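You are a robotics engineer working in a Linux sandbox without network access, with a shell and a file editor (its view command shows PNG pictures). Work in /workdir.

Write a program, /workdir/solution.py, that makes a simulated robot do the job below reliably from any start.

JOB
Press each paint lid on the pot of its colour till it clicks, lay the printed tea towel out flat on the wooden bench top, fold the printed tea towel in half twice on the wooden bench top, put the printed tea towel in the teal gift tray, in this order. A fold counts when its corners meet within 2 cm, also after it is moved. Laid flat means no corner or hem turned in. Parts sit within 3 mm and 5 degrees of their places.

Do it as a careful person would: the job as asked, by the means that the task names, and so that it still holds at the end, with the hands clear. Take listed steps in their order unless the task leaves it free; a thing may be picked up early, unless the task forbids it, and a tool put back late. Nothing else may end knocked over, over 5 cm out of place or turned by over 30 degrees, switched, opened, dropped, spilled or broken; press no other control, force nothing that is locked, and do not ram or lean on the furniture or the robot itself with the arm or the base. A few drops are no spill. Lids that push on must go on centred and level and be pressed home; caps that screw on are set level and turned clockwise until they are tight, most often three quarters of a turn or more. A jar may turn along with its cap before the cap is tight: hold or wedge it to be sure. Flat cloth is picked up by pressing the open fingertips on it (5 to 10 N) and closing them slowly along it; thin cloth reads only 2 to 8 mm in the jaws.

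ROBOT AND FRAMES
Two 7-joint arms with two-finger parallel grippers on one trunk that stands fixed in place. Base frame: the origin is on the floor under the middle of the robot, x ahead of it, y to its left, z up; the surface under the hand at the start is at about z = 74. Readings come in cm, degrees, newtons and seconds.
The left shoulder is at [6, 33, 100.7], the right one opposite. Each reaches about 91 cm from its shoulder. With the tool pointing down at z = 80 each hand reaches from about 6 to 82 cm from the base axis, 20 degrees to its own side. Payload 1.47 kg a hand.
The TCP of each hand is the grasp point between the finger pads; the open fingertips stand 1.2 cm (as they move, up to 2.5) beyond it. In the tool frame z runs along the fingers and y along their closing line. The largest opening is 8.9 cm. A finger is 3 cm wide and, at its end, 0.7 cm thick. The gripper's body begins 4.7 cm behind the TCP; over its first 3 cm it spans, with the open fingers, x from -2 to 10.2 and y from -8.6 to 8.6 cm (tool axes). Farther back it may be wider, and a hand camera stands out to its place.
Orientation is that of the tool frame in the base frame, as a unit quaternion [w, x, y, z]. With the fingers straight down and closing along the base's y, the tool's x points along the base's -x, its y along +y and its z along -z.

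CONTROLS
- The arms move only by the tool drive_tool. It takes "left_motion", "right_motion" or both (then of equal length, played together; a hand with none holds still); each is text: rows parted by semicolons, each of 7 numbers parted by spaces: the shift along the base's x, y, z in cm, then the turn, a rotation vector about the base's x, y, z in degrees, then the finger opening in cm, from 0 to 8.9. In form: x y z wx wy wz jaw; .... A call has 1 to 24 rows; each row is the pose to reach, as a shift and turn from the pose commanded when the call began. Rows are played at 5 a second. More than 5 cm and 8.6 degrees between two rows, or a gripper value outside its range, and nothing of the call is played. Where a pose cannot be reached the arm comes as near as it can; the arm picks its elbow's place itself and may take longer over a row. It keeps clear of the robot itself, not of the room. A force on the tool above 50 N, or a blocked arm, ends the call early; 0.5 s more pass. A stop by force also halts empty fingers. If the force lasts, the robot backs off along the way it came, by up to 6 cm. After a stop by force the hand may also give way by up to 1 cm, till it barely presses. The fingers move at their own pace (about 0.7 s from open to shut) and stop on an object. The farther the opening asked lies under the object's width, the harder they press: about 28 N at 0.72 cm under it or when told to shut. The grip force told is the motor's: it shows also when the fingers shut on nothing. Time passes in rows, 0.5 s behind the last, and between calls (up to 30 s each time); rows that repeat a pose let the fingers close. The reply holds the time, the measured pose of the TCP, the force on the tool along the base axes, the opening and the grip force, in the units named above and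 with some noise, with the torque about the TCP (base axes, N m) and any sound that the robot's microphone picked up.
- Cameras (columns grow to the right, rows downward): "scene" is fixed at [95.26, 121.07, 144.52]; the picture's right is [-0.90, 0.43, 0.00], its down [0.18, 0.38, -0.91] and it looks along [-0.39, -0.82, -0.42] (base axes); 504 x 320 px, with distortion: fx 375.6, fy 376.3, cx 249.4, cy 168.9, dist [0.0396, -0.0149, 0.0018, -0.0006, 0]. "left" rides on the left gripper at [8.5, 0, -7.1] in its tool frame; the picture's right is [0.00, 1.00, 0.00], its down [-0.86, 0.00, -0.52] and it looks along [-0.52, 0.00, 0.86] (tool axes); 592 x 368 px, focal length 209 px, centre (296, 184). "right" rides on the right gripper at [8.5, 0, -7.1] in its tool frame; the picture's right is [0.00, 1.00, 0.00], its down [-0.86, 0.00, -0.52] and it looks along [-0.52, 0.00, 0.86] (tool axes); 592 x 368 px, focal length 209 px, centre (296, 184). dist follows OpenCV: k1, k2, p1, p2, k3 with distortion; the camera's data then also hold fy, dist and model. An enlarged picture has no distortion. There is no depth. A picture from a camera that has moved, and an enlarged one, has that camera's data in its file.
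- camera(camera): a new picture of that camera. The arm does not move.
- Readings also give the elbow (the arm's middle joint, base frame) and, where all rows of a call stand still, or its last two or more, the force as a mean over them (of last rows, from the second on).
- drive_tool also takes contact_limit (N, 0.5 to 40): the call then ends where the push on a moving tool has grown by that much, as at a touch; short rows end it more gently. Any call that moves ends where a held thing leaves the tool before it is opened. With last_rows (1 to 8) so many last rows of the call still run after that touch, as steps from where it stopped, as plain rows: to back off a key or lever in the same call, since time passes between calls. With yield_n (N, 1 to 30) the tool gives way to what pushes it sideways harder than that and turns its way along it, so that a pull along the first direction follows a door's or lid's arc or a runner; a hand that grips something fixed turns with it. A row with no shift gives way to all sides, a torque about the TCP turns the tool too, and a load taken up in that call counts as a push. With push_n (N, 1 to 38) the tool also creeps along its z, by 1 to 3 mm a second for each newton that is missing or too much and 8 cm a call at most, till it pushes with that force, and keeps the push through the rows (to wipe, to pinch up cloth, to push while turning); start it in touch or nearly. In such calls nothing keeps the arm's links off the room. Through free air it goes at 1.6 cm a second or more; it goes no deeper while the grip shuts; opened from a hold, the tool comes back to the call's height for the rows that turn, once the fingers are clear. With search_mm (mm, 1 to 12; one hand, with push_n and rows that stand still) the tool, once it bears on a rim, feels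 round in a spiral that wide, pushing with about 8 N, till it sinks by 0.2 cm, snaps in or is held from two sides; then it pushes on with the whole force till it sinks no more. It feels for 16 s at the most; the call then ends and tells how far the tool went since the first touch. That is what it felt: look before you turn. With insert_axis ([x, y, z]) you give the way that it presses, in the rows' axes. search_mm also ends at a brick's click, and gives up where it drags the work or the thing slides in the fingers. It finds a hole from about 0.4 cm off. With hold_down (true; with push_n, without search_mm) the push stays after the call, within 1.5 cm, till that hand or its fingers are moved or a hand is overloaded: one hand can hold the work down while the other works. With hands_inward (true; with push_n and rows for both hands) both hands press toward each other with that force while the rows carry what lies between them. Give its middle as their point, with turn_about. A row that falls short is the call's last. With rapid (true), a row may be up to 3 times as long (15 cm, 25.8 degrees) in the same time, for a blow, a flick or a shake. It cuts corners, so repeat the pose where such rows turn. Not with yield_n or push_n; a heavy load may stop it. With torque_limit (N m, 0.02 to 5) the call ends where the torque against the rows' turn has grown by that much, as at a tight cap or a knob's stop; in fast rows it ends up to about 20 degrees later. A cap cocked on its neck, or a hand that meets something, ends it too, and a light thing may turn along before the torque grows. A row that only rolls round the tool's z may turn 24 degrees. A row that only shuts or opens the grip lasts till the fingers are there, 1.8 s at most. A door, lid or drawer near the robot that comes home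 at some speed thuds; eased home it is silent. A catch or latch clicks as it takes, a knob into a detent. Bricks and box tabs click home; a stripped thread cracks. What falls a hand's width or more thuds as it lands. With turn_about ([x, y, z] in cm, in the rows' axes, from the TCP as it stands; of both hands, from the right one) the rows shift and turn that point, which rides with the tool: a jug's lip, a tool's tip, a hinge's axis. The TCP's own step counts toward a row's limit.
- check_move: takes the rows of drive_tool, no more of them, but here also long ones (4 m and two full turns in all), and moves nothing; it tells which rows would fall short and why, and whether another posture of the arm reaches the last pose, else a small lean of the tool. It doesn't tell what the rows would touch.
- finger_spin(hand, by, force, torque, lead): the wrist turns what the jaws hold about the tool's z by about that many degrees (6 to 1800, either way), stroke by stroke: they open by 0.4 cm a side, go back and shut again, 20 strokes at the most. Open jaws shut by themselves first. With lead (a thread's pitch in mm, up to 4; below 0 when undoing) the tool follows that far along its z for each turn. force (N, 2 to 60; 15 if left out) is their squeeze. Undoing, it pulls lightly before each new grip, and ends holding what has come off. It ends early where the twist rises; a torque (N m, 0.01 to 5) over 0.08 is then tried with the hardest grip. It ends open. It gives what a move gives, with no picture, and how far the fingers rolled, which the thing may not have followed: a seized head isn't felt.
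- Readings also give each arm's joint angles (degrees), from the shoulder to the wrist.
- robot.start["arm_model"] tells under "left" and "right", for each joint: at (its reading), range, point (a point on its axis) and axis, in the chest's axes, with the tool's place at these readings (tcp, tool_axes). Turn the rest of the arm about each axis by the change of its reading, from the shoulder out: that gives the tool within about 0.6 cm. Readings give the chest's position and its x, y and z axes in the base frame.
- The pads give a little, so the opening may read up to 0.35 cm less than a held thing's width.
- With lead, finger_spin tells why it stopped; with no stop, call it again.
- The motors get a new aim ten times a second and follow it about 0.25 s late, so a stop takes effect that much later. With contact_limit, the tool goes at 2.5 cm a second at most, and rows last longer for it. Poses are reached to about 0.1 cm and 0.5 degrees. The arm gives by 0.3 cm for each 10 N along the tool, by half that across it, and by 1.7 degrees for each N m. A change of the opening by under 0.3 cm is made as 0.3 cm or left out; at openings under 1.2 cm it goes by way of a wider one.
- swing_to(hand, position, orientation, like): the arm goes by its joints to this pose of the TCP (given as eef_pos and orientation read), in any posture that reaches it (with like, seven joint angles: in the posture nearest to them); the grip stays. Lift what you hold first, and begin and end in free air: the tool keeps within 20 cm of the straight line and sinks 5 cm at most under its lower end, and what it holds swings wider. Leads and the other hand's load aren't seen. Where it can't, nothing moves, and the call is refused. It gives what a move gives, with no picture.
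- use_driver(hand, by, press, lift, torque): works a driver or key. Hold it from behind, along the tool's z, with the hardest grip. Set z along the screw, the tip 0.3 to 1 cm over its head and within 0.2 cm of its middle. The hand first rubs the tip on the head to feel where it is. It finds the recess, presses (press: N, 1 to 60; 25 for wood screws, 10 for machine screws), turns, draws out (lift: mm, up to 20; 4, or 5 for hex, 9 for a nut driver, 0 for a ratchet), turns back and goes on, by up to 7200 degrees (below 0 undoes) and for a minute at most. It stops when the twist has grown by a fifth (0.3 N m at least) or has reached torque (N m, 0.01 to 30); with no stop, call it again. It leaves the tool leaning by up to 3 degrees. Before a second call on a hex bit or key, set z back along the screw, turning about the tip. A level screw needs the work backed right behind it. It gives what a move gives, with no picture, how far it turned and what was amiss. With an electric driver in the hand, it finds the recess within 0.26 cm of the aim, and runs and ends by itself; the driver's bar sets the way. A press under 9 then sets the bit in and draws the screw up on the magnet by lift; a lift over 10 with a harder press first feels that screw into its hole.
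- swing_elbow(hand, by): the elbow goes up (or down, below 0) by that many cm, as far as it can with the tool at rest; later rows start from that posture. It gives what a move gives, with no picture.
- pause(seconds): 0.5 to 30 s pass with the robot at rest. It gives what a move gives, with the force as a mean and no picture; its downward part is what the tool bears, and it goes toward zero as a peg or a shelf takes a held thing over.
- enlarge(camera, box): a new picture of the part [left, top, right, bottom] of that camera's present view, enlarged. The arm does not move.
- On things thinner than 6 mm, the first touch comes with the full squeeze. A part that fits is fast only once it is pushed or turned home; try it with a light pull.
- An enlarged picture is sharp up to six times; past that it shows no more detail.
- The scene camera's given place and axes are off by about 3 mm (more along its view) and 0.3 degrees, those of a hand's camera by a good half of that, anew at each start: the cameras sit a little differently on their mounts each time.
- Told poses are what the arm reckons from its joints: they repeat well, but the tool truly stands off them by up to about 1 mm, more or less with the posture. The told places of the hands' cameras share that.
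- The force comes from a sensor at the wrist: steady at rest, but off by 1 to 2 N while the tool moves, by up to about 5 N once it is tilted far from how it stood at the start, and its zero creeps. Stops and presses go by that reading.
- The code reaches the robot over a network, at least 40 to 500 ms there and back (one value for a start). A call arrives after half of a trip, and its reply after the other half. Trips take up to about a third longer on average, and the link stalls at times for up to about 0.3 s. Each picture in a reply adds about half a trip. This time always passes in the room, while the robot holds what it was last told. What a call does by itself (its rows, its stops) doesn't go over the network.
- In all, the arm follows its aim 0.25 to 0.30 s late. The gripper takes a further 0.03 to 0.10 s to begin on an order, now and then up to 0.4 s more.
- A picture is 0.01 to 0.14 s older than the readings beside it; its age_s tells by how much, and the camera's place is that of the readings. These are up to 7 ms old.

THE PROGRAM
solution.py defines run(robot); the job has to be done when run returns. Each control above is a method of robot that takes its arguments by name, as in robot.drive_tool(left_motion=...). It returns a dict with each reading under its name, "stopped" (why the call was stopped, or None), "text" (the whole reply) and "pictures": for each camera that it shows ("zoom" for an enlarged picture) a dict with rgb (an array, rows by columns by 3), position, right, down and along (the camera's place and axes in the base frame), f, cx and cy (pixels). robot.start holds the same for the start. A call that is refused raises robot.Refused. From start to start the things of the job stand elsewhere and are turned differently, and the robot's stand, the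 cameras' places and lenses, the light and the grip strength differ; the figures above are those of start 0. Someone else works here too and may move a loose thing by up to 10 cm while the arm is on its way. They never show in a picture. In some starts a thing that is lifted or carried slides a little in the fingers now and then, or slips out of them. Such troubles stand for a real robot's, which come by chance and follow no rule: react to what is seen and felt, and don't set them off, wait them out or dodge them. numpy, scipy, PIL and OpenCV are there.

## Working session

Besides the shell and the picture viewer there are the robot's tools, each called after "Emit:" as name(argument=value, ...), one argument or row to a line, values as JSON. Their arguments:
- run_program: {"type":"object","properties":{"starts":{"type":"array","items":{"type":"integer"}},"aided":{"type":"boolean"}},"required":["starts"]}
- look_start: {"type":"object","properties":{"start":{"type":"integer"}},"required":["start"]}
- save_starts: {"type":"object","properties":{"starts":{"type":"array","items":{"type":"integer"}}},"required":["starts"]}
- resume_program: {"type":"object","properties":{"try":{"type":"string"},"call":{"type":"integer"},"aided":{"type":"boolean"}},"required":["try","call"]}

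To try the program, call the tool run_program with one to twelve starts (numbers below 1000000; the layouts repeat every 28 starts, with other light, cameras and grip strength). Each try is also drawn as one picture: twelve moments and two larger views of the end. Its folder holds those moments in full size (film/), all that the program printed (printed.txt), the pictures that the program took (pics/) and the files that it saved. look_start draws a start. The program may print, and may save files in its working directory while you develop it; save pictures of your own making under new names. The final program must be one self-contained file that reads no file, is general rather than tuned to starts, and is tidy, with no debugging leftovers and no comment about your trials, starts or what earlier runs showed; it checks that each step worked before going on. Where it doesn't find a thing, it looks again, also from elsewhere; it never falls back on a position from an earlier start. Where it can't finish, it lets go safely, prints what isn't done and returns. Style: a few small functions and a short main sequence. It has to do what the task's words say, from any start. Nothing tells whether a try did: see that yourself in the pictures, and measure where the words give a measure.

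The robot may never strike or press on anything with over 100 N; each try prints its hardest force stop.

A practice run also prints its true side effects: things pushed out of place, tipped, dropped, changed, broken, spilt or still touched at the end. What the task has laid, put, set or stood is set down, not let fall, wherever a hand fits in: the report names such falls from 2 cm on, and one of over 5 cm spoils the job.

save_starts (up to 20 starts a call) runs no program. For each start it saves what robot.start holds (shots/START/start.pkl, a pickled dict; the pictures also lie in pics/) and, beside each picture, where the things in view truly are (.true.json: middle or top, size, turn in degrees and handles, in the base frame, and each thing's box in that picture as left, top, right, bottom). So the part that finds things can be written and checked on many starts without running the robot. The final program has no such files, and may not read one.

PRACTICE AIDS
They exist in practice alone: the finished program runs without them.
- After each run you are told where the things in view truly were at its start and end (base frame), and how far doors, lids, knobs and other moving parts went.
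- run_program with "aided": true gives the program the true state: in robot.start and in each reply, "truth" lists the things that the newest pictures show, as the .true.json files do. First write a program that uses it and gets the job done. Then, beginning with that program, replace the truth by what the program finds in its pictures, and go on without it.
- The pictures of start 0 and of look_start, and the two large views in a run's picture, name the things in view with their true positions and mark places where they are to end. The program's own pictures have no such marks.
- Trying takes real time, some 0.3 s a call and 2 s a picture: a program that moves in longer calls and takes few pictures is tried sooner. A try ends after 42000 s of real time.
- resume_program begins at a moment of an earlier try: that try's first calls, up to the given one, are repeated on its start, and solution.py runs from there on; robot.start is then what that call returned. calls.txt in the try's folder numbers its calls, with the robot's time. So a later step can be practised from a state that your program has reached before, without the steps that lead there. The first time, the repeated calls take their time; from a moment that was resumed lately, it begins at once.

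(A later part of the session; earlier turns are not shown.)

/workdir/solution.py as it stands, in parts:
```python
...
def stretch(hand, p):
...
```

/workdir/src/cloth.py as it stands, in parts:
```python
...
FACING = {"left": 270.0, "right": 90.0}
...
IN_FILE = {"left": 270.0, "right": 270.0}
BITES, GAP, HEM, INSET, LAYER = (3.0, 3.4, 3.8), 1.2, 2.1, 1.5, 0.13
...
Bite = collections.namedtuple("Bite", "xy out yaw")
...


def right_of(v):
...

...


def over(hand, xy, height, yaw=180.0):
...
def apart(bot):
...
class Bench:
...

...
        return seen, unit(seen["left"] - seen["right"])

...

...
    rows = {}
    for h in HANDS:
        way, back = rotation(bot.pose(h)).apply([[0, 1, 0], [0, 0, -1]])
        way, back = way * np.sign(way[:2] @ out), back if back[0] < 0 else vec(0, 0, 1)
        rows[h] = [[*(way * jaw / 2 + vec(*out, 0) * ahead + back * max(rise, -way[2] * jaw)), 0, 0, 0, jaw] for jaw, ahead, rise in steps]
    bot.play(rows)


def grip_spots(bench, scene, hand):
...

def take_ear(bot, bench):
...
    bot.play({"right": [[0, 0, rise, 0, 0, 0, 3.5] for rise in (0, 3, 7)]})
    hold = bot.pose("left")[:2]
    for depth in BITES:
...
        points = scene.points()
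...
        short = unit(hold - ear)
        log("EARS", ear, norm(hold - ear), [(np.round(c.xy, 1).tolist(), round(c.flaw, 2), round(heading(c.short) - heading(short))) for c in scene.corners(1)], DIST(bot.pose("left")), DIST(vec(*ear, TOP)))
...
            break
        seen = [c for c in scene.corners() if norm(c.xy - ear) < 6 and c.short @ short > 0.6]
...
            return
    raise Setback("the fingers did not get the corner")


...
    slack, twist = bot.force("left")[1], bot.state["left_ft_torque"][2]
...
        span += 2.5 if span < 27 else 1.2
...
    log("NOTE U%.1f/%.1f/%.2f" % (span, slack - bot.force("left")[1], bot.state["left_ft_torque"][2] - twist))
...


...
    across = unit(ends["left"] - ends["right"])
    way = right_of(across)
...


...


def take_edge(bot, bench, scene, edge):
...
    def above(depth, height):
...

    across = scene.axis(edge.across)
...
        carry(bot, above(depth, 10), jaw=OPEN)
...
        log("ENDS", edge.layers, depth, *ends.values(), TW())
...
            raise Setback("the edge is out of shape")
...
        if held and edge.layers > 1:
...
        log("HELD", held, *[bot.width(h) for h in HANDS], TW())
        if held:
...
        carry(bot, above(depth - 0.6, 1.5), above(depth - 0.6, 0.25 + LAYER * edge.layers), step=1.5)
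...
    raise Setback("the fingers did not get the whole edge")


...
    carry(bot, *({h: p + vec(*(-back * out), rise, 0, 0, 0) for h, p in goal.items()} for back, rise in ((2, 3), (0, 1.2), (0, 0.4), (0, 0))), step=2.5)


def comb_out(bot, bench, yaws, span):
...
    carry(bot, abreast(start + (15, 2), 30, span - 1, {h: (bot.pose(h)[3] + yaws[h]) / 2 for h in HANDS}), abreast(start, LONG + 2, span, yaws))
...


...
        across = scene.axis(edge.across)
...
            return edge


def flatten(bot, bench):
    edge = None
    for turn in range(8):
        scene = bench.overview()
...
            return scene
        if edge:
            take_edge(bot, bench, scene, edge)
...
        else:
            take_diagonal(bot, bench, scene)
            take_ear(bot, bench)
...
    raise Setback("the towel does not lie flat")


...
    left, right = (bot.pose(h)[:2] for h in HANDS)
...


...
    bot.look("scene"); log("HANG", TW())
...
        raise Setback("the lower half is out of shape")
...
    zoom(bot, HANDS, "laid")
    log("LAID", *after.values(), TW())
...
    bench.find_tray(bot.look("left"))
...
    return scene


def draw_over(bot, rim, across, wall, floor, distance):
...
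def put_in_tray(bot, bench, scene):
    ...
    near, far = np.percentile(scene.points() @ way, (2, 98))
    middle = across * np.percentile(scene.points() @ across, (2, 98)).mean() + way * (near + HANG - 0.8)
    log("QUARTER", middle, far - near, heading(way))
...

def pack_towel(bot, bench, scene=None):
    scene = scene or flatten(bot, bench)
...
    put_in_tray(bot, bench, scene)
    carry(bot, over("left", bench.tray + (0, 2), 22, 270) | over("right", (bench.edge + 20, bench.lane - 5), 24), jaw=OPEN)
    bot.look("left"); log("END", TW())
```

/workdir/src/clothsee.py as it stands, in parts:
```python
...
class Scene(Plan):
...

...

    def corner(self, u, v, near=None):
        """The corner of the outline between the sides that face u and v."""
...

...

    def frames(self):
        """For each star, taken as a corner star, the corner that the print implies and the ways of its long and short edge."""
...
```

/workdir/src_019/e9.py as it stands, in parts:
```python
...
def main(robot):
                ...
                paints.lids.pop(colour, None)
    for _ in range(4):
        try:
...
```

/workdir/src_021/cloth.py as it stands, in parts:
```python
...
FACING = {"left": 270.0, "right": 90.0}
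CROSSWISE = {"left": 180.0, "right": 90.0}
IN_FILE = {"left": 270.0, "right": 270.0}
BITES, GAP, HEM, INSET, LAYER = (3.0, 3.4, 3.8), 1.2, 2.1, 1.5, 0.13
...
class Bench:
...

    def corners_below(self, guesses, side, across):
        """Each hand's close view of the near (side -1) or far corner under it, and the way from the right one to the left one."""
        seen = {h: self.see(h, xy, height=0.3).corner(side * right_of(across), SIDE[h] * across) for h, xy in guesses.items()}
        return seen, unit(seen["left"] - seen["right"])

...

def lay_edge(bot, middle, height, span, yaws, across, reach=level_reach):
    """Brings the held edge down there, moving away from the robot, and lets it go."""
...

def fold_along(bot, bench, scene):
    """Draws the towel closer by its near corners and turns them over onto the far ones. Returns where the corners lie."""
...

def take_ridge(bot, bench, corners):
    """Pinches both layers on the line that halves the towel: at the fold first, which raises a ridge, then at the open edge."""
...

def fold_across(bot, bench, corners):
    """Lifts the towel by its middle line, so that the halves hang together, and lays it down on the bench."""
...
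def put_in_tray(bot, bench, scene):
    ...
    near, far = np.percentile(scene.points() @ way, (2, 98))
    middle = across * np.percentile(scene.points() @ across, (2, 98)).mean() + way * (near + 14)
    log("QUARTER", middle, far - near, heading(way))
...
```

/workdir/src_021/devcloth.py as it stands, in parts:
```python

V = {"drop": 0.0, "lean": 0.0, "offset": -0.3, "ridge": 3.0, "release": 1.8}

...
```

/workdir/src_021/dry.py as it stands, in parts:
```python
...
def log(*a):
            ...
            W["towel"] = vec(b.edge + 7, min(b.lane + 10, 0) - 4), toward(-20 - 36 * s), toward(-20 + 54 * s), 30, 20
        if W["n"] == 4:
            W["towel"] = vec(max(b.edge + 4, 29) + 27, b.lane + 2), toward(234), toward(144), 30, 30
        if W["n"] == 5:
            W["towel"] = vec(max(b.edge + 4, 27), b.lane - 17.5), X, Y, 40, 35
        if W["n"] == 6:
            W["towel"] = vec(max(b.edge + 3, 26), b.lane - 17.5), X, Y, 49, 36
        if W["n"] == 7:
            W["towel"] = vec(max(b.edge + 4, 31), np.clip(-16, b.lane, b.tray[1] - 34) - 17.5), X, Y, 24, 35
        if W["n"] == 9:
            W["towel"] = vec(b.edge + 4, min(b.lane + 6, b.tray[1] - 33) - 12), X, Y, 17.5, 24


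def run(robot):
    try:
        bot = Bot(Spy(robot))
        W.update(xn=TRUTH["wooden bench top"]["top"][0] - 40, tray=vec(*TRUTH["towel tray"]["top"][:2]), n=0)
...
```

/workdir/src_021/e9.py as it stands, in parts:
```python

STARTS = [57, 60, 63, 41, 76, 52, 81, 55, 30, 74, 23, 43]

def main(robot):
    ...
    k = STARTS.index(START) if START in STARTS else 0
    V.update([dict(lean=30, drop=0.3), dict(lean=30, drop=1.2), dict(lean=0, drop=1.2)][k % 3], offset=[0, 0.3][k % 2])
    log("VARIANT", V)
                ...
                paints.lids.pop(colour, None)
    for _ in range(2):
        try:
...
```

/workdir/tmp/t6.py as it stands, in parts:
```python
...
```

```bash
cd /workdir; cat > tmp/ed1.py <<'E'
import re
s=open('src/cloth.py').read()
def rep(name,new):
    global s
    m=re.search(r'^def %s\(.*?(?=^(def|class) |\Z)'%name,s,re.S|re.M)
    s=s[:m.start()]+(new.strip('\n')+'\n\n\n' if new.strip() else '')+s[m.end():]
s=s.replace('''CROSSWISE = {"left": 180.0, "right": 90.0}
''','''CROSSWISE = {"left": 180.0, "right": 270.0}
''')
s=s.replace('''BITES, GAP, HEM, INSET, LAYER = (3.0, 3.4, 3.8), 1.2, 2.1, 1.5, 0.13
SPAN, LOOSE_INSET = SHORT - 2 * INSET, 2.5
PLEAT, RIDGE, HANG = 7.0, 20.4, 14.8
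Bite = collections.namedtuple("Bite", "xy out yaw")
''','''BITES, GAP, HEM, INSET, LAYER = (3.0, 3.4, 3.8), 1.2, 2.1, 1.5, 0.13
RIDGE, HANG = 20.4, 13.8
LET_FALL = (1.3, 0, 0), (2, 0, 0), (2.7, 0, 0.1), (3.4, 0, 0.3), (3.4, 0, 0.8), (3.4, 0, 2), (3.4, 0, 6)
PAT_DOWN = (1.3, 0, 0), (2.3, 0, 0.5), (3.4, 0, 0.9), (3.4, 0, 0.9), (2.4, 1, 0.8), (1.4, 2, 0.2), (1.4, 2, 0), (1.4, 2, 1), (1.4, 2, 5.5)
Bite = collections.namedtuple("Bite", "xy out yaw")
Edge = collections.namedtuple("Edge", "across yaws insets layers length")
LOOSE_EDGES = [Edge(across, yaws, {"left": 2.5, "right": 2.5}, 1, LONG) for across, yaws in ((Y, FACING), (toward(22), IN_FILE))]
SINGLE_EDGE = Edge(Y, FACING, {"left": INSET, "right": INSET}, 1, LONG)
DOUBLE_EDGE = Edge(X, IN_FILE, {"left": 3.5, "right": 1.8}, 2, SHORT)
''')
rep('in_file','''
def paired(*place):
    """Poses for both hands that lean alike, so that the wrists keep apart."""
    return abreast(*place, reach=leaning(abreast(*place)["left"][4:]))
''')
s=s.replace('''    def corners_below(self, guesses, side, across):
        """Each hand's close view of the near (side -1) or far corner under it, and the way from the right one to the left one."""
        seen = {h: self.see(h, xy, height=0.3).corner(side * right_of(across), SIDE[h] * across) for h, xy in guesses.items()}
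''','''    def ends_below(self, guesses, across):
        """Each hand's close view of its end of an edge, and the way from the right one to the left one."""
        seen = {h: self.see(h, xy, height=0.3).ends(across)[h] for h, xy in guesses.items()}
''')
rep('release','''
def release(bot, out, steps):
    """Opens outward only, so that the hem between the fingers falls that way; steps give opening, advance and rise."""
    rows = {}
    for h in HANDS:
        way, back = rotation(bot.pose(h)).apply([[0, 1, 0], [0, 0, -1]])
        way, back = way * np.sign(way[:2] @ out), back if back[0] < 0 else vec(0, 0, 1)
        rows[h] = [[*(way * jaw / 2 + vec(*out, 0) * ahead + back * max(rise, -way[2] * jaw)), 0, 0, 0, jaw] for jaw, ahead, rise in steps]
    bot.play(rows)
''')
rep('take_ear','''
def take_ear(bot, bench):
    """Drawn over the bench's edge by its diagonal, the towel trails its other corners; the right hand changes to the one next to the left hand."""
    path = (15, 36), (-5, 46), (-5, 24), (32, 6), (38, 4.5)
    carry(bot, *(abreast(vec(bench.edge + ahead, bench.lane - 2), height, min(apart(bot), 45), dict.fromkeys(HANDS, 180)) for ahead, height in path), step=4)
    bot.play({"right": [[0, 0, rise, 0, 0, 0, 3.5] for rise in (0, 3, 7)]})
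    hold = bot.pose("left")[:2]
    for depth in BITES:
        carry(bot, over("right", hold - (22, 19), 22), jaw=OPEN)
        scene = bench.see("right", hold - (24, 12), 22)
        points = scene.points()
        ear = points[np.argmax(points @ toward(155) - 3 * (norm(points - hold) - SHORT).clip(0))]
        short = unit(hold - ear)
        log("EARS", ear, norm(hold - ear), [(np.round(c.xy, 1).tolist(), round(c.flaw, 2), round(heading(c.short) - heading(short))) for c in scene.corners(1)], DIST(bot.pose("left")), DIST(vec(*ear, TOP)))
        if norm(ear - hold) < 22:
            break
        seen = [c for c in scene.corners() if norm(c.xy - ear) < 6 and c.short @ short > 0.6]
        if take_corner(bot, bench, "right", seen[0] if seen else Corner(ear, right_of(short), short, 1), depth, 220):
            return
    raise Setback("the fingers did not get the corner")
''')
rep('untwist','''
def pull_taut(bot, bench, yaws, limit):
    """Returns the span at which the held edge is taut, and how it twists the left hand."""
    middle, span = vec(bench.edge + 14, bench.lane + 2), np.clip(apart(bot), 23, 26)
    carry(bot, abreast(middle, 27, span, yaws))
    slack, twist = bot.force("left")[1], bot.state["left_ft_torque"][2]
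    while span < limit and slack - bot.force("left")[1] < 4:
        span += 2.5 if span < 27 else 1.2
        carry(bot, abreast(middle, 27, span, yaws))
    log("NOTE U%.1f/%.1f/%.2f" % (span, slack - bot.force("left")[1], bot.state["left_ft_torque"][2] - twist))
    return min(span, limit, SHORT - 2 * INSET), bot.state["left_ft_torque"][2] - twist
''')
rep('take_edge','''
def edge_bites(edge, ends, depth):
    across = unit(ends["left"] - ends["right"])
    way = right_of(across)
    return {h: Bite(ends[h] - SIDE[h] * across * edge.insets[h] + way * depth, -way, edge.yaws[h] + heading(way)) for h in HANDS}


def within_grasp(bench, edge, ends):
    line = ends["left"] - ends["right"]
    return (unit(line) @ edge.across > 0.85 and 17 < norm(line) - sum(edge.insets.values()) < SHORT
            and all(bench.has_room(bite, BITES[0] + GAP) for bite in edge_bites(edge, ends, BITES[0]).values()))


def take_edge(bot, bench, scene, edge):
    """Lifts all layers of the edge by its two ends. Returns how far its hem reaches beyond the fingers."""
    def above(depth, height):
        return {h: level_reach(h, pose(b.xy, TOP + height, b.yaw)) for h, b in edge_bites(edge, ends, depth).items()}

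    across = scene.axis(edge.across)
    ends = scene.ends(across)
    for depth in np.add(BITES, 0.2 * (edge.layers - 1)):
        carry(bot, above(depth, 10), jaw=OPEN)
        ends, across = bench.ends_below(ends, across)
        log("ENDS", edge.layers, depth, *ends.values(), TW())
        if not within_grasp(bench, edge, ends):
            raise Setback("the edge is out of shape")
        held = pinch(bot, bench, edge_bites(edge, ends, depth), depth + GAP, LAYER * edge.layers)
        if held and edge.layers > 1:
            carry(bot, above(depth + 4, 8), step=2.5)
            left = [bench.see(h, b.xy).cover(b.xy) for h, b in edge_bites(edge, ends, 1.5).items()]
            log("BEHIND", left)
            held = max(left) < 0.3
        zoom(bot, HANDS, "edge")
        log("HELD", held, *[bot.width(h) for h in HANDS], TW())
        if held:
            return HEM + depth - BITES[0]
        carry(bot, above(depth - 0.6, 1.5), above(depth - 0.6, 0.25 + LAYER * edge.layers), step=1.5)
        release(bot, -right_of(across), LET_FALL)
    raise Setback("the fingers did not get the whole edge")
''')
rep('lay_edge','''
def set_down(bot, goal, out):
    carry(bot, *({h: p + vec(*(-back * out), rise, 0, 0, 0) for h, p in goal.items()} for back, rise in ((2, 3), (0, 1.2), (0, 0.4), (0, 0))), step=2.5)
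''')
rep('comb_out','''
def comb_out(bot, bench, yaws, span):
    """Hangs the towel in front of the bench, draws it up over the edge and lays it down at full length."""
    start, end = vec(bench.edge - 5, bench.lane), vec(max(bench.edge + 4.5, 27) + LONG - HEM, bench.lane)
    end[1] += np.clip(2 * (norm(end + Y * span / 2 - SHOULDER["left"][:2]) - 81.5), 0, 8)
    carry(bot, abreast(start + (15, 2), 30, span - 1, {h: (bot.pose(h)[3] + yaws[h]) / 2 for h in HANDS}), abreast(start, LONG + 2, span, yaws))
    carry(bot, *(abreast(xy, z, span, yaws) for xy, z in ((start, LONG - 10), (start + (31, 0), 7), (end - (6, 0), 4))), step=3.8)
    set_down(bot, abreast(end, 0.85, span, yaws, Y, lambda h, p: reachable(h, p, 63.2)), X)
    release(bot, X, PAT_DOWN)


def loose_edge(bench, scene, sure):
    """A short edge that the hands can take, with so many of its ends known by the print to be corners."""
    for edge in LOOSE_EDGES if scene.area() > 0.62 * LONG * SHORT else ():
        across = scene.axis(edge.across)
        ends = scene.ends(across)
        known = sum(norm(c.xy - end) < 3 and abs(c.short @ across) > 0.8 for c in scene.corners(0.6) for end in ends.values())
        if known >= sure and within_grasp(bench, edge, ends):
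            return edge
''')
rep('flatten','''
def flatten(bot, bench):
    edge = None
    for turn in range(8):
        scene = bench.overview()
        edge = loose_edge(bench, scene, 2 if edge else 1)
        log("VIEW_flat", turn, scene.lies_flat(), edge and heading(edge.across), scene.cloth.sum() * 0.04 / 1680, [(np.round(c.xy, 1).tolist(), round(c.flaw, 2)) for c in scene.corners(1)], TW())
        if edge is LOOSE_EDGES[0] and (scene.lies_flat() or turn > 4 and scene.area() > LONG * SHORT):
            return scene
        if edge:
            take_edge(bot, bench, scene, edge)
            comb_out(bot, bench, edge.yaws, pull_taut(bot, bench, edge.yaws, SHORT - sum(edge.insets.values()))[0])
        else:
            take_diagonal(bot, bench, scene)
            take_ear(bot, bench)
            span, twist = pull_taut(bot, bench, CROSSWISE, SHORT - 2)
            comb_out(bot, bench, IN_FILE | {"left": 90 if twist < 0 and span > 25 else 270}, span)
    raise Setback("the towel does not lie flat")
''')
rep('fold_along','''
def hang_up(bot, edge, place):
    """Lifts the towel clear, turns the held edge along the bench's edge and takes it to that place in front of it."""
    left, right = (bot.pose(h)[:2] for h in HANDS)
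    middle, angle, span = (left + right) / 2, heading(left - right), apart(bot)
    carry(bot, *(paired(middle + (place - middle) * k, edge.length + 2 * k, span, edge.yaws, toward(angle + (90 - angle) * k)) for k in np.linspace(0, 1, 6)), step=3.5)


def fold(bot, bench, scene, edge, y, aside):
    """Draws the towel over the bench's edge by this edge, then brings that back onto the trailing one, so far to the left of it."""
    hem = take_edge(bot, bench, scene, edge)
    span, half, front = apart(bot), edge.length / 2, vec(bench.edge - 5, y)
    tail = vec(max(bench.edge + 6, 30), y)
    hang_up(bot, edge, front)
    bot.look("scene"); log("HANG", TW())
    arc = (front, edge.length - 10), (tail + X * (1.6 * half - 2.5), half - 3), (tail + X * (half - 2), half - 4.5), (tail + X * 15, 13)
    carry(bot, *(abreast(xy, height, span, edge.yaws) for xy, height in arc), step=2.8)
    width = span + sum(edge.insets.values())
    ends, across = bench.ends_below({h: tail + SIDE[h] * Y * width / 2 for h in HANDS}, Y)
    log("TAILS", tail, *ends.values(), width, TW())
    surplus = norm(ends["left"] - ends["right"]) - width
    if abs(surplus) > 3:
        raise Setback("the lower half is out of shape")
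    middle = edge_bites(edge, ends, hem)["right"].xy + across * (span / 2 + aside + surplus / 2 * (edge.layers == 1))
    carry(bot, abreast(middle + right_of(across) * 6, 7, span, edge.yaws, across), step=2.8)
    set_down(bot, abreast(middle, 0.25 + 2 * LAYER * edge.layers + V["drop"], span, edge.yaws, across, level_reach), -right_of(across))
    zoom(bot, HANDS, "down")
    log("DOWN", *[bot.pose(h)[:2] for h in HANDS], TW())
    release(bot, -right_of(across), LET_FALL)
    carry(bot, abreast(middle, 10, span, edge.yaws, across), jaw=OPEN)
    after, _ = bench.ends_below(ends, across)
    zoom(bot, HANDS, "laid")
    log("LAID", *after.values(), TW())
    carry(bot, bench.post | over("right", tail + X * half / 2, 22), jaw=OPEN)
    bench.find_tray(bot.look("left"))
    scene = bench.see("right", height=2 * LAYER * edge.layers)
    log("FOLDED", vec(*cv2.minAreaRect(np.float32(scene.points()))[1]), scene.area(), TW())
    return scene
''')
rep('take_ridge','')
rep('fold_across','')
rep('pack_towel','''
def pack_towel(bot, bench, scene=None):
    scene = scene or flatten(bot, bench)
    scene = fold(bot, bench, scene, SINGLE_EDGE, np.clip(-16, bench.lane, bench.tray[1] - 39), -0.5)
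    scene = fold(bot, bench, scene, DOUBLE_EDGE, min(bench.lane + 6, bench.tray[1] - 33), 0)
    put_in_tray(bot, bench, scene)
    carry(bot, over("left", bench.tray + (0, 2), 22, 270) | over("right", (bench.edge + 20, bench.lane - 5), 24), jaw=OPEN)
    bot.look("left"); log("END", TW())
''')
s=s.replace("way * (near + 14)","way * (near + HANG - 0.8)")
open('src/cloth.py','w').write(s.rstrip('\n')+'\n')
c=open('src/clothsee.py').read()
m=re.search(r'    def middle_of.*?(?=    def corner\()',c,re.S)
c=c[:m.start()]+'''    def cover(self, xy):
        return self.cloth[norm(self.xy - xy) < 1.2].mean()

'''+c[m.end():]
c=c.replace('''    def frames(self):''','''    def ends(self, across):
        """The ends of the side that runs this way from the right hand to the left one."""
        return {h: self.corner(-right_of(across), SIDE[h] * across) for h in HANDS}

    def frames(self):''')
open('src/clothsee.py','w').write(c)
E
python tmp/ed1.py; grep -n "SPAN\|LOOSE_INSET\|in_file\|corners_below\|lay_edge" src/cloth.py; sed -n 1,40p tools/ik.py
```

```text
import sys; sys.path.insert(0,'/workdir/tools')
from common import *
from scipy.spatial.transform import Rotation as Rot
from scipy.optimize import least_squares
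G=src('base')
S=start(0); M=S['arm_model']
def joints(h): return [dict(at=a,range=r,point=p,axis=x) for a,r,p,x in zip(*(M[h][k] for k in ('at','range','point','axis')))]
def fk(h,q):
    R=np.eye(3); t=np.zeros(3)
    for j,a in zip(joints(h),q):
        r=Rot.from_rotvec(np.array(j['axis'])*(a-j['at']),degrees=True).as_matrix(); p=np.array(j['point'])
        t=t+R@(p-r@p); R=R@r
    return R@np.array(M[h]['tcp'])+t+[0,0,100.73], R@np.array(M[h]['tool_axes']).T
def ik(h,p,q0=None):
    J=joints(h); lo,hi=np.array([j['range'] for j in J]).T
    q0=np.clip(q0 if q0 is not None else [0,0,0,110,0,70,0],lo+1,hi-1); T=G['tcp'](p); Rg=G['rotation'](p).as_matrix()
    def f(q):
        t,R=fk(h,q); return np.r_[t-T,20*Rot.from_matrix(R@Rg.T).as_rotvec(),1e-4*(q-q0)]
    r=least_squares(f,q0,bounds=(lo,hi),max_nfev=60); return r.x,np.linalg.norm(r.fun[:6])
if __name__=='__main__':
    print([j['range'] for j in joints('right')])
    for z in (74,85,100,115):
        for lean in (0,15,-15):
            print(z,lean,[(r,round(ik('right',G['pose']((6+r,-33),z,180,(lean,0)))[1],1)) for r in (10,13,16,19,22,25,28)])
```

```bash
cd /workdir; python - <<'E'
s=open('src/dry.py').read()
a=s.index('        if W["n"] == 4:'); b=s.index('\n\ndef run(')
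s=s[:a]+'''        if W["n"] == 4:
            W["towel"] = vec(b.edge + 12, b.lane + 1), toward(-54), toward(36), 30, 30
        if W["n"] == 5:
            W["towel"] = vec(max(b.edge + 4, 27), b.lane - 17.5), X, Y, 40, 35
            if START % 2:
                W["towel"] = vec(b.edge + 18, b.lane + 18), -Y, X, 42, 35
        if W["n"] == 6:
            W["towel"] = vec(max(b.edge + 3, 26), b.lane - 17.5), X, Y, 49, 36
        if W["n"] == 7:
            W["towel"] = vec(max(b.edge + 6, 30), np.clip(-16, b.lane, b.tray[1] - 39) - 17.5), X, Y, 24, 35
        if W["n"] == 8:
            W["towel"] = W["towel"][:4] + (28,)
    if k == "HANG" and W["n"] == 8:
        W["towel"] = vec(max(b.edge + 6, 30), min(b.lane + 6, b.tray[1] - 33) - 12), X, Y, 17.5, 24
'''+s[b:]
open('src/dry.py','w').write(s)
E
tools/mk.sh dry; python tmp/t6.py 18 | grep -v elbows | sed 's/F\[[^]]*\]//g' | cut -c1-190 | sed -n '38,140p'
```

```text
#31 [2] t=80.4 swing_elbow r n=1 [72.4, -48.3, 93.5, 180.0, 3.9, -0.9]  w0.40 j7=-62 | {'hand': 'right', 'by': 10}  
#32 [2] t=83.6  l n=12 [44.4, -16.3, 99.5, 270.0, 0.0, -0.0]  w0.40 j7=134 |   
TIP 3.0 41.82 [([48.5, -31.3], np.float64(0.0)), ([53.2, -18.2], np.float64(0.0))] 0.4 [74.4, 76.5, 71.1, 74.1] [49.6, 48.6, 44.6, 48.8]
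#33 [2] t=86.8  l n=12 [48.0, 25.0, 118.5, 180.0, -0.0, -0.0]  w0.40 j7=44 | r n=12 [79.4, -39.3, 82.5, 180.0, 9.96, -0.86]  w0.40 j7=-62 |   
#34 [2] t=88.0  r n=2 [79.4, -39.3, 79.0, 180.0, 9.96, -0.86]  w0.40 j7=-62 |   
#35 [2] t=89.4  r n=3 [79.4, -39.3, 86.0, 180.0, 9.96, -0.86]  w0.40 j7=-62 |   
#36 [2] t=92.6  l n=12 [48.0, 25.0, 118.5, 180.0, -0.0, -0.0]  w0.40 j7=44 | r n=12 [59.4, -32.8, 114.5, 90.0, 0.0, 0.0]  w0.40 j7=27 |   
TRAYSEEN [46.3, 12.7] [29.8, 22.2] 90.0 [46.3, 12.8, 74.4] -94.0
#37 [2] t=98.0  r n=23 [54.8, -21.5, 78.29, 242.78, -0.0, -0.0]  w0.40 j7=-125 |   
#38 [2] t=99.6  r n=4 [54.8, -21.5, 76.79, 242.78, -0.0, -0.0]  w0.40 j7=-125 |   
#39 [2] t=100.6  r n=1 [54.8, -21.5, 76.58, 242.78, -0.0, -0.0]  w0.40 j7=-125 |   
#40 [2] t=101.6  r n=1 [54.8, -21.5, 76.37, 242.78, -0.0, -0.0]  w0.40 j7=-125 |   
#41 [2] t=102.6  r n=1 [54.8, -21.5, 76.15, 242.78, -0.0, -0.0]  w0.40 j7=-125 |   
#42 [2] t=103.6  r n=1 [54.8, -21.5, 75.94, 242.78, -0.0, -0.0]  w0.40 j7=-125 |   
PRESS 0.0
#43 [2] t=105.8  r n=7 [53.02, -20.59, 75.77, 242.78, -0.0, -0.0]  w0.40 j7=-125 |   
#44 [2] t=107.2  r n=3 [53.02, -20.59, 79.2, 242.78, -0.0, -0.0]  w0.40 j7=-125 |   
#45 [2] t=112.4  r n=22 [27.4, -16.3, 134.5, 180.0, 4.73, 3.69]  w0.40 j7=-62 |   
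#46 [2] t=118.0  r n=24 [86.57, -40.8, 86.0, 180.0, 28.9, -2.28]  w0.40 j7=-62 |   
#47 [2] t=119.8  r n=5 [72.4, -48.3, 93.5, 180.0, 3.9, -0.9]  w0.40 j7=-62 |   
#48 [2] t=119.8 swing_elbow r n=1 [72.4, -48.3, 93.5, 180.0, 3.9, -0.9]  w0.40 j7=-62 | {'hand': 'right', 'by': 10}  
#49 [2] t=123.0  l n=12 [44.4, -16.3, 99.5, 270.0, 0.0, -0.0]  w0.40 j7=134 |   
TIP 3.0 53.3 [([39.5, -20.3], np.float64(0.0)), ([54.6, -8.7], np.float64(0.39))] 0.4 [74.4, 76.5, 71.1, 74.1] [59.1, 56.6, 53.6, 58.0]
#50 [2] t=125.8  l n=10 [41.25, -20.21, 78.03, 214.15, 1.0, -1.47]  w0.40 j7=78 |   
#51 [2] t=127.4  l n=4 [41.25, -20.21, 76.53, 214.15, 1.0, -1.47]  w0.40 j7=78 |   
#52 [2] t=128.4  l n=1 [41.25, -20.21, 76.32, 214.15, 1.0, -1.47]  w0.40 j7=78 |   
#53 [2] t=129.4  l n=1 [41.25, -20.21, 76.11, 214.15, 1.0, -1.47]  w0.40 j7=78 |   
#54 [2] t=130.4  l n=1 [41.25, -20.21, 75.9, 214.15, 1.0, -1.47]  w0.40 j7=78 |   
#55 [2] t=131.4  l n=1 [41.25, -20.21, 75.68, 214.15, 1.0, -1.47]  w0.40 j7=78 |   
PRESS 0.0
#56 [2] t=133.6  l n=7 [42.42, -21.95, 75.6, 214.15, 1.39, -2.05]  w0.40 j7=78 |   
#57 [2] t=135.0  l n=3 [42.42, -21.95, 79.33, 214.15, -0.0, 0.0]  w0.40 j7=78 |   
#58 [2] t=140.6  l n=24 [34.13, -7.12, 97.23, 180.0, 0.6, -0.41]  w0.40 j7=44 | r n=24 [34.13, -49.48, 97.23, 180.0, -0.0, 0.0]  w0.40 j7=-62 |   
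#59 [2] t=143.6  l n=11 [70.4, -7.12, 81.0, 180.0, 11.88, -7.4]  w0.40 j7=44 | r n=11 [70.4, -49.48, 81.0, 180.0, -0.0, 0.0]  w0.40 j7=-62 |   
#60 [2] t=145.0  r n=3 [70.4, -49.48, 88.0, 180.0, -0.0, 0.0]  w0.40 j7=-62 |   
#61 [2] t=147.4  r n=8 [48.4, -26.12, 98.5, 180.0, -0.0, 0.0]  w0.40 j7=-62 |   
EARS [44.6, -25.32] 31.57 [([44.5, -25.3], np.float64(0.0), 1)] [32.4, 33.6, 28.4, 31.9] [59.8, 58.2, 54.6, 58.9]
#62 [3] t=149.8  r n=8 [46.23, -25.17, 78.03, 216.15, 1.05, -1.43]  w0.40 j7=-98 |   
#63 [3] t=151.4  r n=4 [46.23, -25.17, 76.53, 216.15, 1.05, -1.43]  w0.40 j7=-98 |   
#64 [3] t=152.4  r n=1 [46.23, -25.17, 76.32, 216.15, 1.05, -1.43]  w0.40 j7=-98 |   
#65 [3] t=153.4  r n=1 [46.23, -25.17, 76.11, 216.15, 1.05, -1.43]  w0.40 j7=-98 |   
#66 [3] t=154.4  r n=1 [46.23, -25.17, 75.9, 216.15, 1.05, -1.43]  w0.40 j7=-98 |   
#67 [3] t=155.4  r n=1 [46.23, -25.17, 75.68, 216.15, 1.05, -1.43]  w0.40 j7=-98 |   
PRESS 0.0
#68 [3] t=157.6  r n=7 [47.46, -26.86, 75.6, 216.15, 1.46, -2.01]  w0.40 j7=-98 |   
#69 [3] t=159.0  r n=3 [47.46, -26.86, 79.33, 216.15, 0.0, -0.0]  w0.40 j7=-98 |   
#70 [3] t=161.4  l n=8 [46.4, -11.3, 103.5, 180.0, -0.0, -0.0]  w0.40 j7=44 | r n=8 [46.4, -37.3, 103.5, 270.0, -0.0, -0.0]  w0.40 j7=-152 |   
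#71 [3] t=162.4  l n=1 [46.4, -10.05, 103.5, 180.0, -0.0, -0.0]  w0.40 j7=44 | r n=1 [46.4, -38.55, 103.5, 270.0, -0.0, -0.0]  w0.40 j7=-152 |   
#72 [3] t=163.4  l n=1 [46.4, -9.45, 103.5, 180.0, -0.0, -0.0]  w0.40 j7=44 | r n=1 [46.4, -39.15, 103.5, 270.0, -0.0, -0.0]  w0.40 j7=-152 |   
#73 [3] t=164.4  l n=1 [46.4, -8.85, 103.5, 180.0, -0.0, -0.0]  w0.40 j7=44 | r n=1 [46.4, -39.75, 103.5, 270.0, -0.0, -0.0]  w0.40 j7=-152 |   
#74 [3] t=165.4  l n=1 [46.4, -8.25, 103.5, 180.0, -0.0, -0.0]  w0.40 j7=44 | r n=1 [46.4, -40.35, 103.5, 270.0, -0.0, -0.0]  w0.40 j7=-152 |   
#75 [3] t=166.4  l n=1 [46.4, -7.65, 103.5, 180.0, -0.0, -0.0]  w0.40 j7=44 | r n=1 [46.4, -40.95, 103.5, 270.0, -0.0, -0.0]  w0.40 j7=-152 |   
NOTE U33.3/0.0/0.00
#76 [3] t=169.6  l n=12 [27.4, -10.3, 126.5, 270.0, 5.32, -10.76]  w0.40 j7=134 | r n=12 [27.4, -42.3, 126.5, 270.0, -0.0, -0.0]  w0.40 j7=-152 |   
#77 [3] t=174.8  l n=22 [76.8, -2.3, 80.5, 270.0, 19.69, -9.82]  w0.40 j7=134 | r n=22 [76.8, -34.3, 80.5, 270.0, 4.0, -0.07]  w0.40 j7=-152 |   
#78 [3] t=176.8  l n=6 [82.8, -2.3, 77.35, 270.0, 32.71, -15.03]  w0.40 j7=134 | r n=6 [82.8, -34.3, 77.35, 270.0, 14.0, -0.24]  w0.40 j7=-152 |   
#79 [3] t=179.4  l n=9 [82.45, -0.9, 82.17, 270.0, 32.71, -15.03]  w0.40 j7=134 | r n=9 [84.15, -34.28, 82.86, 270.0, 14.0, -0.24]  w0.40 j7=-152 |   
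#80 [3] t=184.8  l n=23 [48.0, 25.0, 118.5, 180.0, -0.0, -0.0]  w0.40 j7=50 | r n=23 [59.4, -32.8, 114.5, 90.0, 0.0, -0.0]  w0.40 j7=25 |   
TRAYSEEN [46.3, 12.7] [29.8, 22.2] 90.0 [46.3, 12.8, 74.4] -94.0
VIEW_flat 1 False 22.0 0.86 [([50.4, -8.5], np.float64(0.0)), ([85.2, -8.5], np.float64(0.0))] TW (79.5 23.2 0.1) (72.5 25.7 0.1) (74.6 20.3 0.8) (77.9 23.3 1.2) xy 7.4 xyz 7.4 open 0.21 top
#81 [4] t=188.4  l n=14 [82.7, -11.5, 87.1, 180.0, 47.3, -10.04]  w0.40 j7=50 | r n=14 [52.9, -11.5, 86.5, 180.0, 0.0, 0.0]  w0.40 j7=-64 |   
ENDS 1 3.0 [85.3, -8.4] [50.4, -8.4] TW (79.5 23.2 0.1) (72.5 25.7 0.1) (74.6 20.3 0.8) (77.9 23.3 1.2) xy 7.4 xyz 7.4 open 0.21 top 6.3
#82 [4] t=190.0  l n=4 [82.86, -9.32, 78.66, 180.0, 49.05, -12.78]  w0.40 j7=49 | r n=4 [52.9, -9.3, 78.03, 180.0, 0.0, -1.77]  w0.40 j7=-64 |   
#83 [4] t=191.6  l n=4 [82.86, -9.32, 77.16, 180.0, 49.05, -12.78]  w0.40 j7=49 | r n=4 [52.9, -9.3, 76.53, 180.0, 0.0, -1.77]  w0.40 j7=-64 |   
#84 [4] t=192.6  l n=1 [82.86, -9.32, 76.95, 180.0, 49.05, -12.78]  w0.40 j7=49 | r n=1 [52.9, -9.3, 76.32, 180.0, 0.0, -1.77]  w0.40 j7=-64 |   
#85 [4] t=193.6  l n=1 [82.86, -9.32, 76.74, 180.0, 49.05, -12.78]  w0.40 j7=49 | r n=1 [52.9, -9.3, 76.11, 180.0, 0.0, -1.77]  w0.40 j7=-64 |   
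#86 [4] t=194.6  l n=1 [82.86, -9.32, 76.53, 180.0, 49.05, -12.78]  w0.40 j7=49 | r n=1 [52.9, -9.3, 75.9, 180.0, 0.0, -1.77]  w0.40 j7=-64 |   
#87 [4] t=195.6  l n=1 [82.86, -9.32, 76.31, 180.0, 49.05, -12.78]  w0.40 j7=49 | r n=1 [52.9, -9.3, 75.68, 180.0, 0.0, -1.77]  w0.40 j7=-64 |   
PRESS 0.0 0.0
#88 [4] t=197.8  l n=7 [82.82, -11.41, 76.2, 180.0, 49.05, -13.49]  w0.40 j7=49 | r n=7 [52.9, -11.4, 75.6, 180.0, 0.0, -2.48]  w0.40 j7=-64 |   
#89 [4] t=199.2  l n=3 [82.8, -11.4, 79.93, 180.0, 50.78, -12.01]  w0.40 j7=49 | r n=3 [52.9, -11.4, 79.33, 180.0, 0.0, 0.0]  w0.40 j7=-64 |   
HELD True 0.4 0.4 TW (79.5 23.2 0.1) (72.5 25.7 0.1) (74.6 20.3 0.8) (77.9 23.3 1.2) xy 7.4 xyz 7.4 open 0.21 top 6.3
#90 [4] t=202.8  l n=14 [46.4, -11.3, 103.5, 270.0, 0.0, -0.0]  w0.40 j7=128 | r n=14 [46.4, -37.3, 103.5, 270.0, -0.0, 0.0]  w0.40 j7=-154 |   
#91 [4] t=203.8  l n=1 [46.4, -10.05, 103.5, 270.0, -0.0, -0.0]  w0.40 j7=128 | r n=1 [46.4, -38.55, 103.5, 270.0, -0.0, 0.0]  w0.40 j7=-154 |   
#92 [4] t=204.8  l n=1 [46.4, -9.45, 103.5, 270.0, -0.0, -0.0]  w0.40 j7=128 | r n=1 [46.4, -39.15, 103.5, 270.0, -0.0, 0.0]  w0.40 j7=-154 |   
#93 [4] t=205.8  l n=1 [46.4, -8.85, 103.5, 270.0, -0.0, -0.0]  w0.40 j7=128 | r n=1 [46.4, -39.75, 103.5, 270.0, -0.0, 0.0]  w0.40 j7=-154 |   
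NOTE U30.9/0.0/0.00
#94 [4] t=208.2  l n=8 [27.4, -11.3, 126.5, 270.0, 5.22, -10.81]  w0.40 j7=128 | r n=8 [27.4, -41.3, 126.5, 270.0, -0.0, 0.0]  w0.40 j7=-154 |   
#95 [4] t=213.4  l n=22 [76.8, -3.3, 80.5, 270.0, 19.58, -10.04]  w0.40 j7=128 | r n=22 [76.8, -33.3, 80.5, 270.0, 4.0, -0.02]  w0.40 j7=-154 |   
#96 [4] t=215.4  l n=6 [82.8, -3.3, 77.35, 270.0, 32.55, -15.38]  w0.40 j7=128 | r n=6 [82.8, -33.3, 77.35, 270.0, 14.0, -0.05]  w0.40 j7=-154 |   
#97 [4] t=218.0  l n=9 [82.47, -1.87, 82.17, 270.0, 32.55, -15.38]  w0.40 j7=128 | r n=9 [84.15, -33.3, 82.86, 270.0, 14.0, -0.05]  w0.40 j7=-154 |   
#98 [4] t=223.4  l n=23 [48.0, 25.0, 118.5, 180.0, -0.0, -0.0]  w0.40 j7=44 | r n=23 [59.4, -32.8, 114.5, 90.0, -0.0, 0.0]  w0.40 j7=23 |   
TRAYSEEN [46.3, 12.7] [29.8, 22.2] 90.0 [46.3, 12.8, 74.4] -94.0
VIEW_flat 2 True None 1.05 [([35.4, -43.7], np.float64(0.0)), ([84.2, -43.7], np.float64(0.51)), ([35.4, -7.9], np.float64(0.74))] TW (79.5 23.2 0.1) (72.5 25.7 0.1) (74.6 20.3 0.8) (77.9 23
#99 [5] t=228.6  r n=22 [38.0, -10.5, 78.29, 234.94, 0.0, -0.0]  w0.40 j7=-121 |   
#100 [5] t=230.2  r n=4 [38.0, -10.5, 76.79, 234.94, 0.0, -0.0]  w0.40 j7=-121 |   
#101 [5] t=231.2  r n=1 [38.0, -10.5, 76.58, 234.94, 0.0, -0.0]  w0.40 j7=-121 |   
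#102 [5] t=232.2  r n=1 [38.0, -10.5, 76.37, 234.94, 0.0, -0.0]  w0.40 j7=-121 |   
#103 [5] t=233.2  r n=1 [38.0, -10.5, 76.15, 234.94, 0.0, -0.0]  w0.40 j7=-121 |   
#104 [5] t=234.2  r n=1 [38.0, -10.5, 75.94, 234.94, 0.0, -0.0]  w0.40 j7=-121 |   
PRESS 0.0
#105 [5] t=236.4  r n=7 [36.36, -9.35, 75.77, 234.94, 0.0, -0.0]  w0.40 j7=-121 |   
#106 [5] t=237.8  r n=3 [36.36, -9.35, 79.2, 234.94, 0.0, -0.0]  w0.40 j7=-121 |   
#107 [5] t=242.8  r n=21 [27.4, -16.3, 134.5, 180.0, 4.73, 3.69]  w0.40 j7=-66 |   
#108 [5] t=248.4  r n=24 [86.57, -40.8, 86.0, 180.0, 28.9, -2.28]  w0.40 j7=-66 |   
#109 [5] t=250.2  r n=5 [72.4, -48.3, 93.5, 180.0, 3.9, -0.9]  w0.40 j7=-66 |   
#110 [5] t=250.2 swing_elbow r n=1 [72.4, -48.3, 93.5, 180.0, 3.9, -0.9]  w0.40 j7=-66 | {'hand': 'right', 'by': 10}  
#111 [5] t=253.4  l n=12 [44.4, -16.3, 99.5, 270.0, 0.0, -0.0]  w0.40 j7=134 |   
TIP 3.0 59.17 [([38.4, -8.9], np.float64(0.0))] 0.4 [74.4, 76.5, 71.1, 74.1] [52.5, 48.9, 46.8, 51.2]
#112 [5] t=255.6  l n=7 [39.3, -10.4, 78.03, 269.94, 1.77, -0.0]  w0.40 j7=133 |   
#113 [5] t=257.2  l n=4 [39.3, -10.4, 76.53, 269.94, 1.77, -0.0]  w0.40 j7=133 |   
#114 [5] t=258.2  l n=1 [39.3, -10.4, 76.32, 269.94, 1.77, -0.0]  w0.40 j7=133 |   
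#115 [5] t=259.2  l n=1 [39.3, -10.4, 76.11, 269.94, 1.77, -0.0]  w0.40 j7=133 |   
```

```bash
cd /workdir; python - <<'E'
s=open('src/cloth.py').read()
s=s.replace('''            and all(bench.has_room(bite, BITES[0] + GAP) for bite in edge_bites(edge, ends, BITES[0]).values()))''','''            and all(bench.has_room(bite, BITES[0] + GAP) and stretch(h, pose(bite.xy, TOP)) < 70 for h, bite in edge_bites(edge, ends, BITES[0]).items()))''')
s=s.replace('''        if edge is LOOSE_EDGES[0] and (scene.lies_flat() or turn > 4 and scene.area() > LONG * SHORT):''','''        if (scene.lies_flat() or turn > 4 and scene.area() > LONG * SHORT) and within_grasp(bench, SINGLE_EDGE, scene.ends(scene.axis(Y))):''')
open('src/cloth.py','w').write(s)
s=open('src/devcloth.py').read()
s=s.replace('V = {"drop": 0.0, "lean": 0.0, "offset": -0.3, "ridge": 3.0, "release": 1.8}','V = {"drop": 0.0, "release": 1.8}')
open('src/devcloth.py','w').write(s)
s=open('src/dry.py').read()
s=s.replace("            if START % 2:\n","            if START > 0 and START % 2:\n").replace("X, Y, 49, 36","X, Y, 49, 35.4")
open('src/dry.py','w').write(s)
E
cat > tmp/t7.py <<'E'
# offline rehearsal with IK check of every row
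import sys; sys.path.insert(0,'tools')
from fake import *
import ik as K
g={}; exec(open('solution.py').read(),g)
class F2(Fake):
    q={'left':None,'right':None}
    def drive_tool(s,**kw):
        st=Fake.drive_tool(s,**kw); b=g['Bot'].__new__(g['Bot']); b.state=st
        for h in ('left','right'):
            if h+'_motion' in kw and kw[h+'_motion'].count(';')>1:
                p=b.pose(h); q,e=K.ik(h,p)
                rel=p[3]-g['heading'](p[:3]-g['SHOULDER'][h])
                if e>0.3 or not 10<rel<350: print('IKWARN',h,p.round(1),round(e,1),round(rel))
        return st
g['run'](F2(int(sys.argv[1])))
E
tools/mk.sh dry; python tmp/t7.py 18 | grep -v "elbows\|n=1 " | sed 's/F\[[^]]*\]//g; s/w0.40//g; s/TW .*//; s/\.0,/,/g; s/^#[0-9]* \[[0-9]*\]//' | cut -c1-150 | sed -n '/VIEW_flat 2/,$p'; for k in 2 7 13 25; do python tmp/t7.py $k | grep -E "IKWARN|DONE|Error|Setback"; done
```

```text
VIEW_flat 2 True 90.0 1.03 [([35.4, -43.7], np.float64(0.0)), ([35.4, -8.5], np.float64(0.0)), ([84.2, -43.7], np.float64(0.51)), ([84.2, -8.5], np.fl
 t=222.6  l n=12 [38.4, -10, 86.5, 270, -0, 0.0]   j7=146 | r n=12 [38.4, -42.2, 86.5, 90, 0, -0.0]   j7=25 |   
ENDS 1 3.0 [35.4, -8.5] [35.4, -43.8] 
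 t=224.2  l n=4 [36.3, -10, 78.03, 270, 1.77, 0.0]   j7=146 | r n=4 [36.3, -42.3, 78.03, 90, 1.77, -0.0]   j7=25 |   
 t=225.8  l n=4 [36.3, -10, 76.53, 270, 1.77, 0.0]   j7=146 | r n=4 [36.3, -42.3, 76.53, 90, 1.77, -0.0]   j7=25 |   
PRESS 0.0 0.0
 t=232.0  l n=7 [38.4, -10, 75.6, 270, 2.48, 0.0]   j7=146 | r n=7 [38.4, -42.3, 75.6, 90, 2.48, -0.0]   j7=25 |   
 t=233.4  l n=3 [38.4, -10, 79.33, 270, -0, 0.0]   j7=146 | r n=3 [38.4, -42.3, 79.33, 90, 0, -0.0]   j7=25 |   
HELD True 0.4 0.4 
 t=237.8  l n=18 [27.4, -10.15, 126.5, 270, 5.33, -10.75]   j7=146 | r n=18 [27.4, -42.45, 126.5, 90, 5.33, -10.75]   j7=25 |   
HANG 
 t=243.4  l n=24 [71.52, -10.15, 97.2, 270, 22.9, -14.67]   j7=146 | r n=24 [71.52, -42.45, 97.2, 90, 6.34, -0.88]   j7=25 |   
 t=245.8  l n=8 [53.4, -10.15, 89.5, 270, -0, 0.0]   j7=145 | r n=8 [53.4, -42.45, 89.5, 90, -0, -0.0]   j7=25 |   
TAILS [38.4, -26.3] [38.4, -8.85] [38.4, -43.75] 35.3 
 t=247.4  l n=4 [46.5, -10.65, 83.5, 270, -0, 0.0]   j7=145 | r n=4 [46.5, -42.95, 83.5, 90, -0, -0.0]   j7=25 |   
 t=249.6  l n=7 [40.5, -10.65, 77.01, 270, -0, 0.0]   j7=145 | r n=7 [40.5, -42.95, 77.01, 90, -0, -0.0]   j7=25 |   
DOWN [40.5, -10.65] [40.5, -42.95] 
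 t=251.8  l n=7 [38.8, -10.65, 83.01, 270, -0, 0.0]   j7=145 | r n=7 [38.8, -42.95, 83.01, 90, -0, -0.0]   j7=25 |   
LAID [38.4, -8.85] [38.4, -43.75] 
 t=256.0  l n=12 [48, 25, 118.5, 180, 0, 0.0]   j7=55 | r n=12 [50.4, -26.3, 98.5, 180, 0, -0.0]   j7=-64 |   
TRAYSEEN [46.3, 12.7] [29.8, 22.2] 90.0 [46.3, 12.8, 74.4] -94.0
FOLDED [34.8, 23.8] 839.52 
 t=259.2  l n=12 [58.7, -12.1, 86.5, 180, 0, 0.0]   j7=55 | r n=12 [40.2, -12.1, 86.5, 180, 0, -0.0]   j7=-64 |   
ENDS 2 3.2 [62.3, -8.9] [38.4, -8.9] 
 t=260.8  l n=4 [58.8, -9.91, 78.07, 180, 0, -3.39]   j7=55 | r n=4 [40.2, -9.91, 78.07, 180, 0, -3.39]   j7=-64 |   
 t=262.4  l n=4 [58.8, -9.91, 76.57, 180, 0, -3.39]   j7=55 | r n=4 [40.2, -9.91, 76.57, 180, 0, -3.39]   j7=-64 |   
PRESS 0.0 0.0
 t=268.8  l n=8 [58.8, -12.1, 75.73, 180, 0, -4.97]   j7=55 | r n=8 [40.2, -12.1, 75.73, 180, 0, -4.97]   j7=-64 |   
 t=270.2  l n=3 [58.8, -12.1, 79.46, 180, 0, 0.0]   j7=55 | r n=3 [40.2, -12.1, 79.46, 180, 0, -0.0]   j7=-64 |   
 t=271.6  l n=3 [58.8, -16.1, 84.62, 180, 6, 0.0]   j7=55 | r n=3 [40.2, -16.1, 84.5, 180, 0, -0.0]   j7=-64 |   
BEHIND [np.float64(0.0), np.float64(0.0)]
HELD True 0.4 0.4 
 t=277.0  l n=23 [27.4, -11, 113.5, 270, -0, 0.0]   j7=142 | r n=23 [27.4, -29.6, 113.5, 270, 0, 0.0]   j7=-151 |   
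HANG 
 t=282.6  l n=24 [53.4, -11, 89.5, 270, -0, 0.0]   j7=142 | r n=24 [53.4, -29.6, 89.5, 270, 0, 0.0]   j7=-151 |   
TAILS [38.4, -20.3] [38.4, -8.35] [38.4, -32.25] 23.9 
 t=284.2  l n=4 [46.7, -11.85, 83.5, 270, -0, 0.0]   j7=142 | r n=4 [46.7, -30.45, 83.5, 270, 0, 0.0]   j7=-151 |   
 t=286.4  l n=7 [40.7, -11.85, 77.27, 270, -0, 0.0]   j7=142 | r n=7 [40.7, -30.45, 77.27, 270, 0, 0.0]   j7=-151 |   
DOWN [40.7, -11.85] [40.7, -30.45] 
 t=288.6  l n=7 [39, -11.85, 83.27, 270, -0, 0.0]   j7=142 | r n=7 [39, -30.45, 83.27, 270, 0, 0.0]   j7=-151 |   
LAID [38.4, -8.35] [38.4, -32.25] 
 t=292.8  l n=12 [48, 25, 118.5, 180, 0, 0.0]   j7=52 | r n=12 [47.15, -20.3, 98.5, 180, 0, -0.0]   j7=-61 |   
TRAYSEEN [46.3, 12.7] [29.8, 22.2] 90.0 [46.3, 12.8, 74.4] -94.0
FOLDED [23.8, 17.4] 421.92 
QUARTER [51.6, -20.4] 17.0 -0.0
 t=296.6  l n=15 [54.09, -10.2, 78.16, 270, -3.44, -0.0]   j7=142 | r n=15 [54.09, -30.6, 78.16, 270, -3.44, 0.0]   j7=-151 |   
 t=298.2  l n=4 [54.09, -10.2, 76.66, 270, -3.44, -0.0]   j7=142 | r n=4 [54.09, -30.6, 76.66, 270, -3.44, 0.0]   j7=-151 |   
PRESS 0.0 0.0
 t=304.8  l n=9 [51.6, -10.2, 76.52, 270, -5.73, -0.0]   j7=142 | r n=9 [51.6, -30.6, 76.52, 270, -5.73, 0.0]   j7=-151 |   
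 t=306.0  l n=2 [51.6, -10.2, 79.5, 270, -0, -0.0]   j7=142 | r n=2 [51.6, -30.6, 79.5, 270, 0, 0.0]   j7=-151 |   
SPINEHELD 0.4 0.4 
 t=308.6  l n=9 [42.6, -10.2, 97.3, 270, -0, -0.0]   j7=142 | r n=9 [42.6, -30.6, 97.3, 270, 0, 0.0]   j7=-151 |   
 t=311.4  l n=10 [32.05, 22.9, 96.3, 270, -20, -0.0]   j7=142 | r n=10 [32.05, 2.5, 96.3, 270, -20, 0.0]   j7=-151 |   
HUNG 
 t=315.2  l n=15 [51.25, 22.9, 78.7, 270, -20, -0.0]   j7=142 | r n=15 [51.25, 2.5, 78.7, 270, -20, 0.0]   j7=-151 |   
DOWN 
 t=317.2  l n=6 [52.65, 22.9, 84.7, 270, -20, -0.0]   j7=142 | r n=6 [52.65, 2.5, 84.7, 270, -20, 0.0]   j7=-151 |   
 t=320.4  l n=12 [46.3, 14.7, 98.5, 270, -0, -0.0]   j7=142 | r n=12 [52.4, -31.3, 100.5, 180, 0, 0.0]   j7=-63 |   
END 
DONE
DONE
IKWARN right [ 80.1 -37.5  82.9 270.    4.   -0.3] 0.3 273
DONE
DONE
DONE
```

```bash
cd /workdir; python - <<'E'
s=open('src/e9.py').read()
s=s.replace("[57, 60, 63, 41, 76, 52, 81, 55, 30, 74, 23, 43]","[85, 88, 91, 97, 104, 108, 109, 111, 86, 102, 99, 107]")
s=s.replace("V.update([dict(lean=30, drop=0.3), dict(lean=30, drop=1.2), dict(lean=0, drop=1.2)][k % 3], offset=[0, 0.3][k % 2])","V.update(drop=[0, 0.6][k % 2])")
s=s.replace("for _ in range(2):","for _ in range(4):")
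open('src/e9.py','w').write(s)
E
tools/mk.sh e9; python -c "import ast;ast.parse(open('solution.py').read())"; cp -r src src_022
```

```text
(no output)
```

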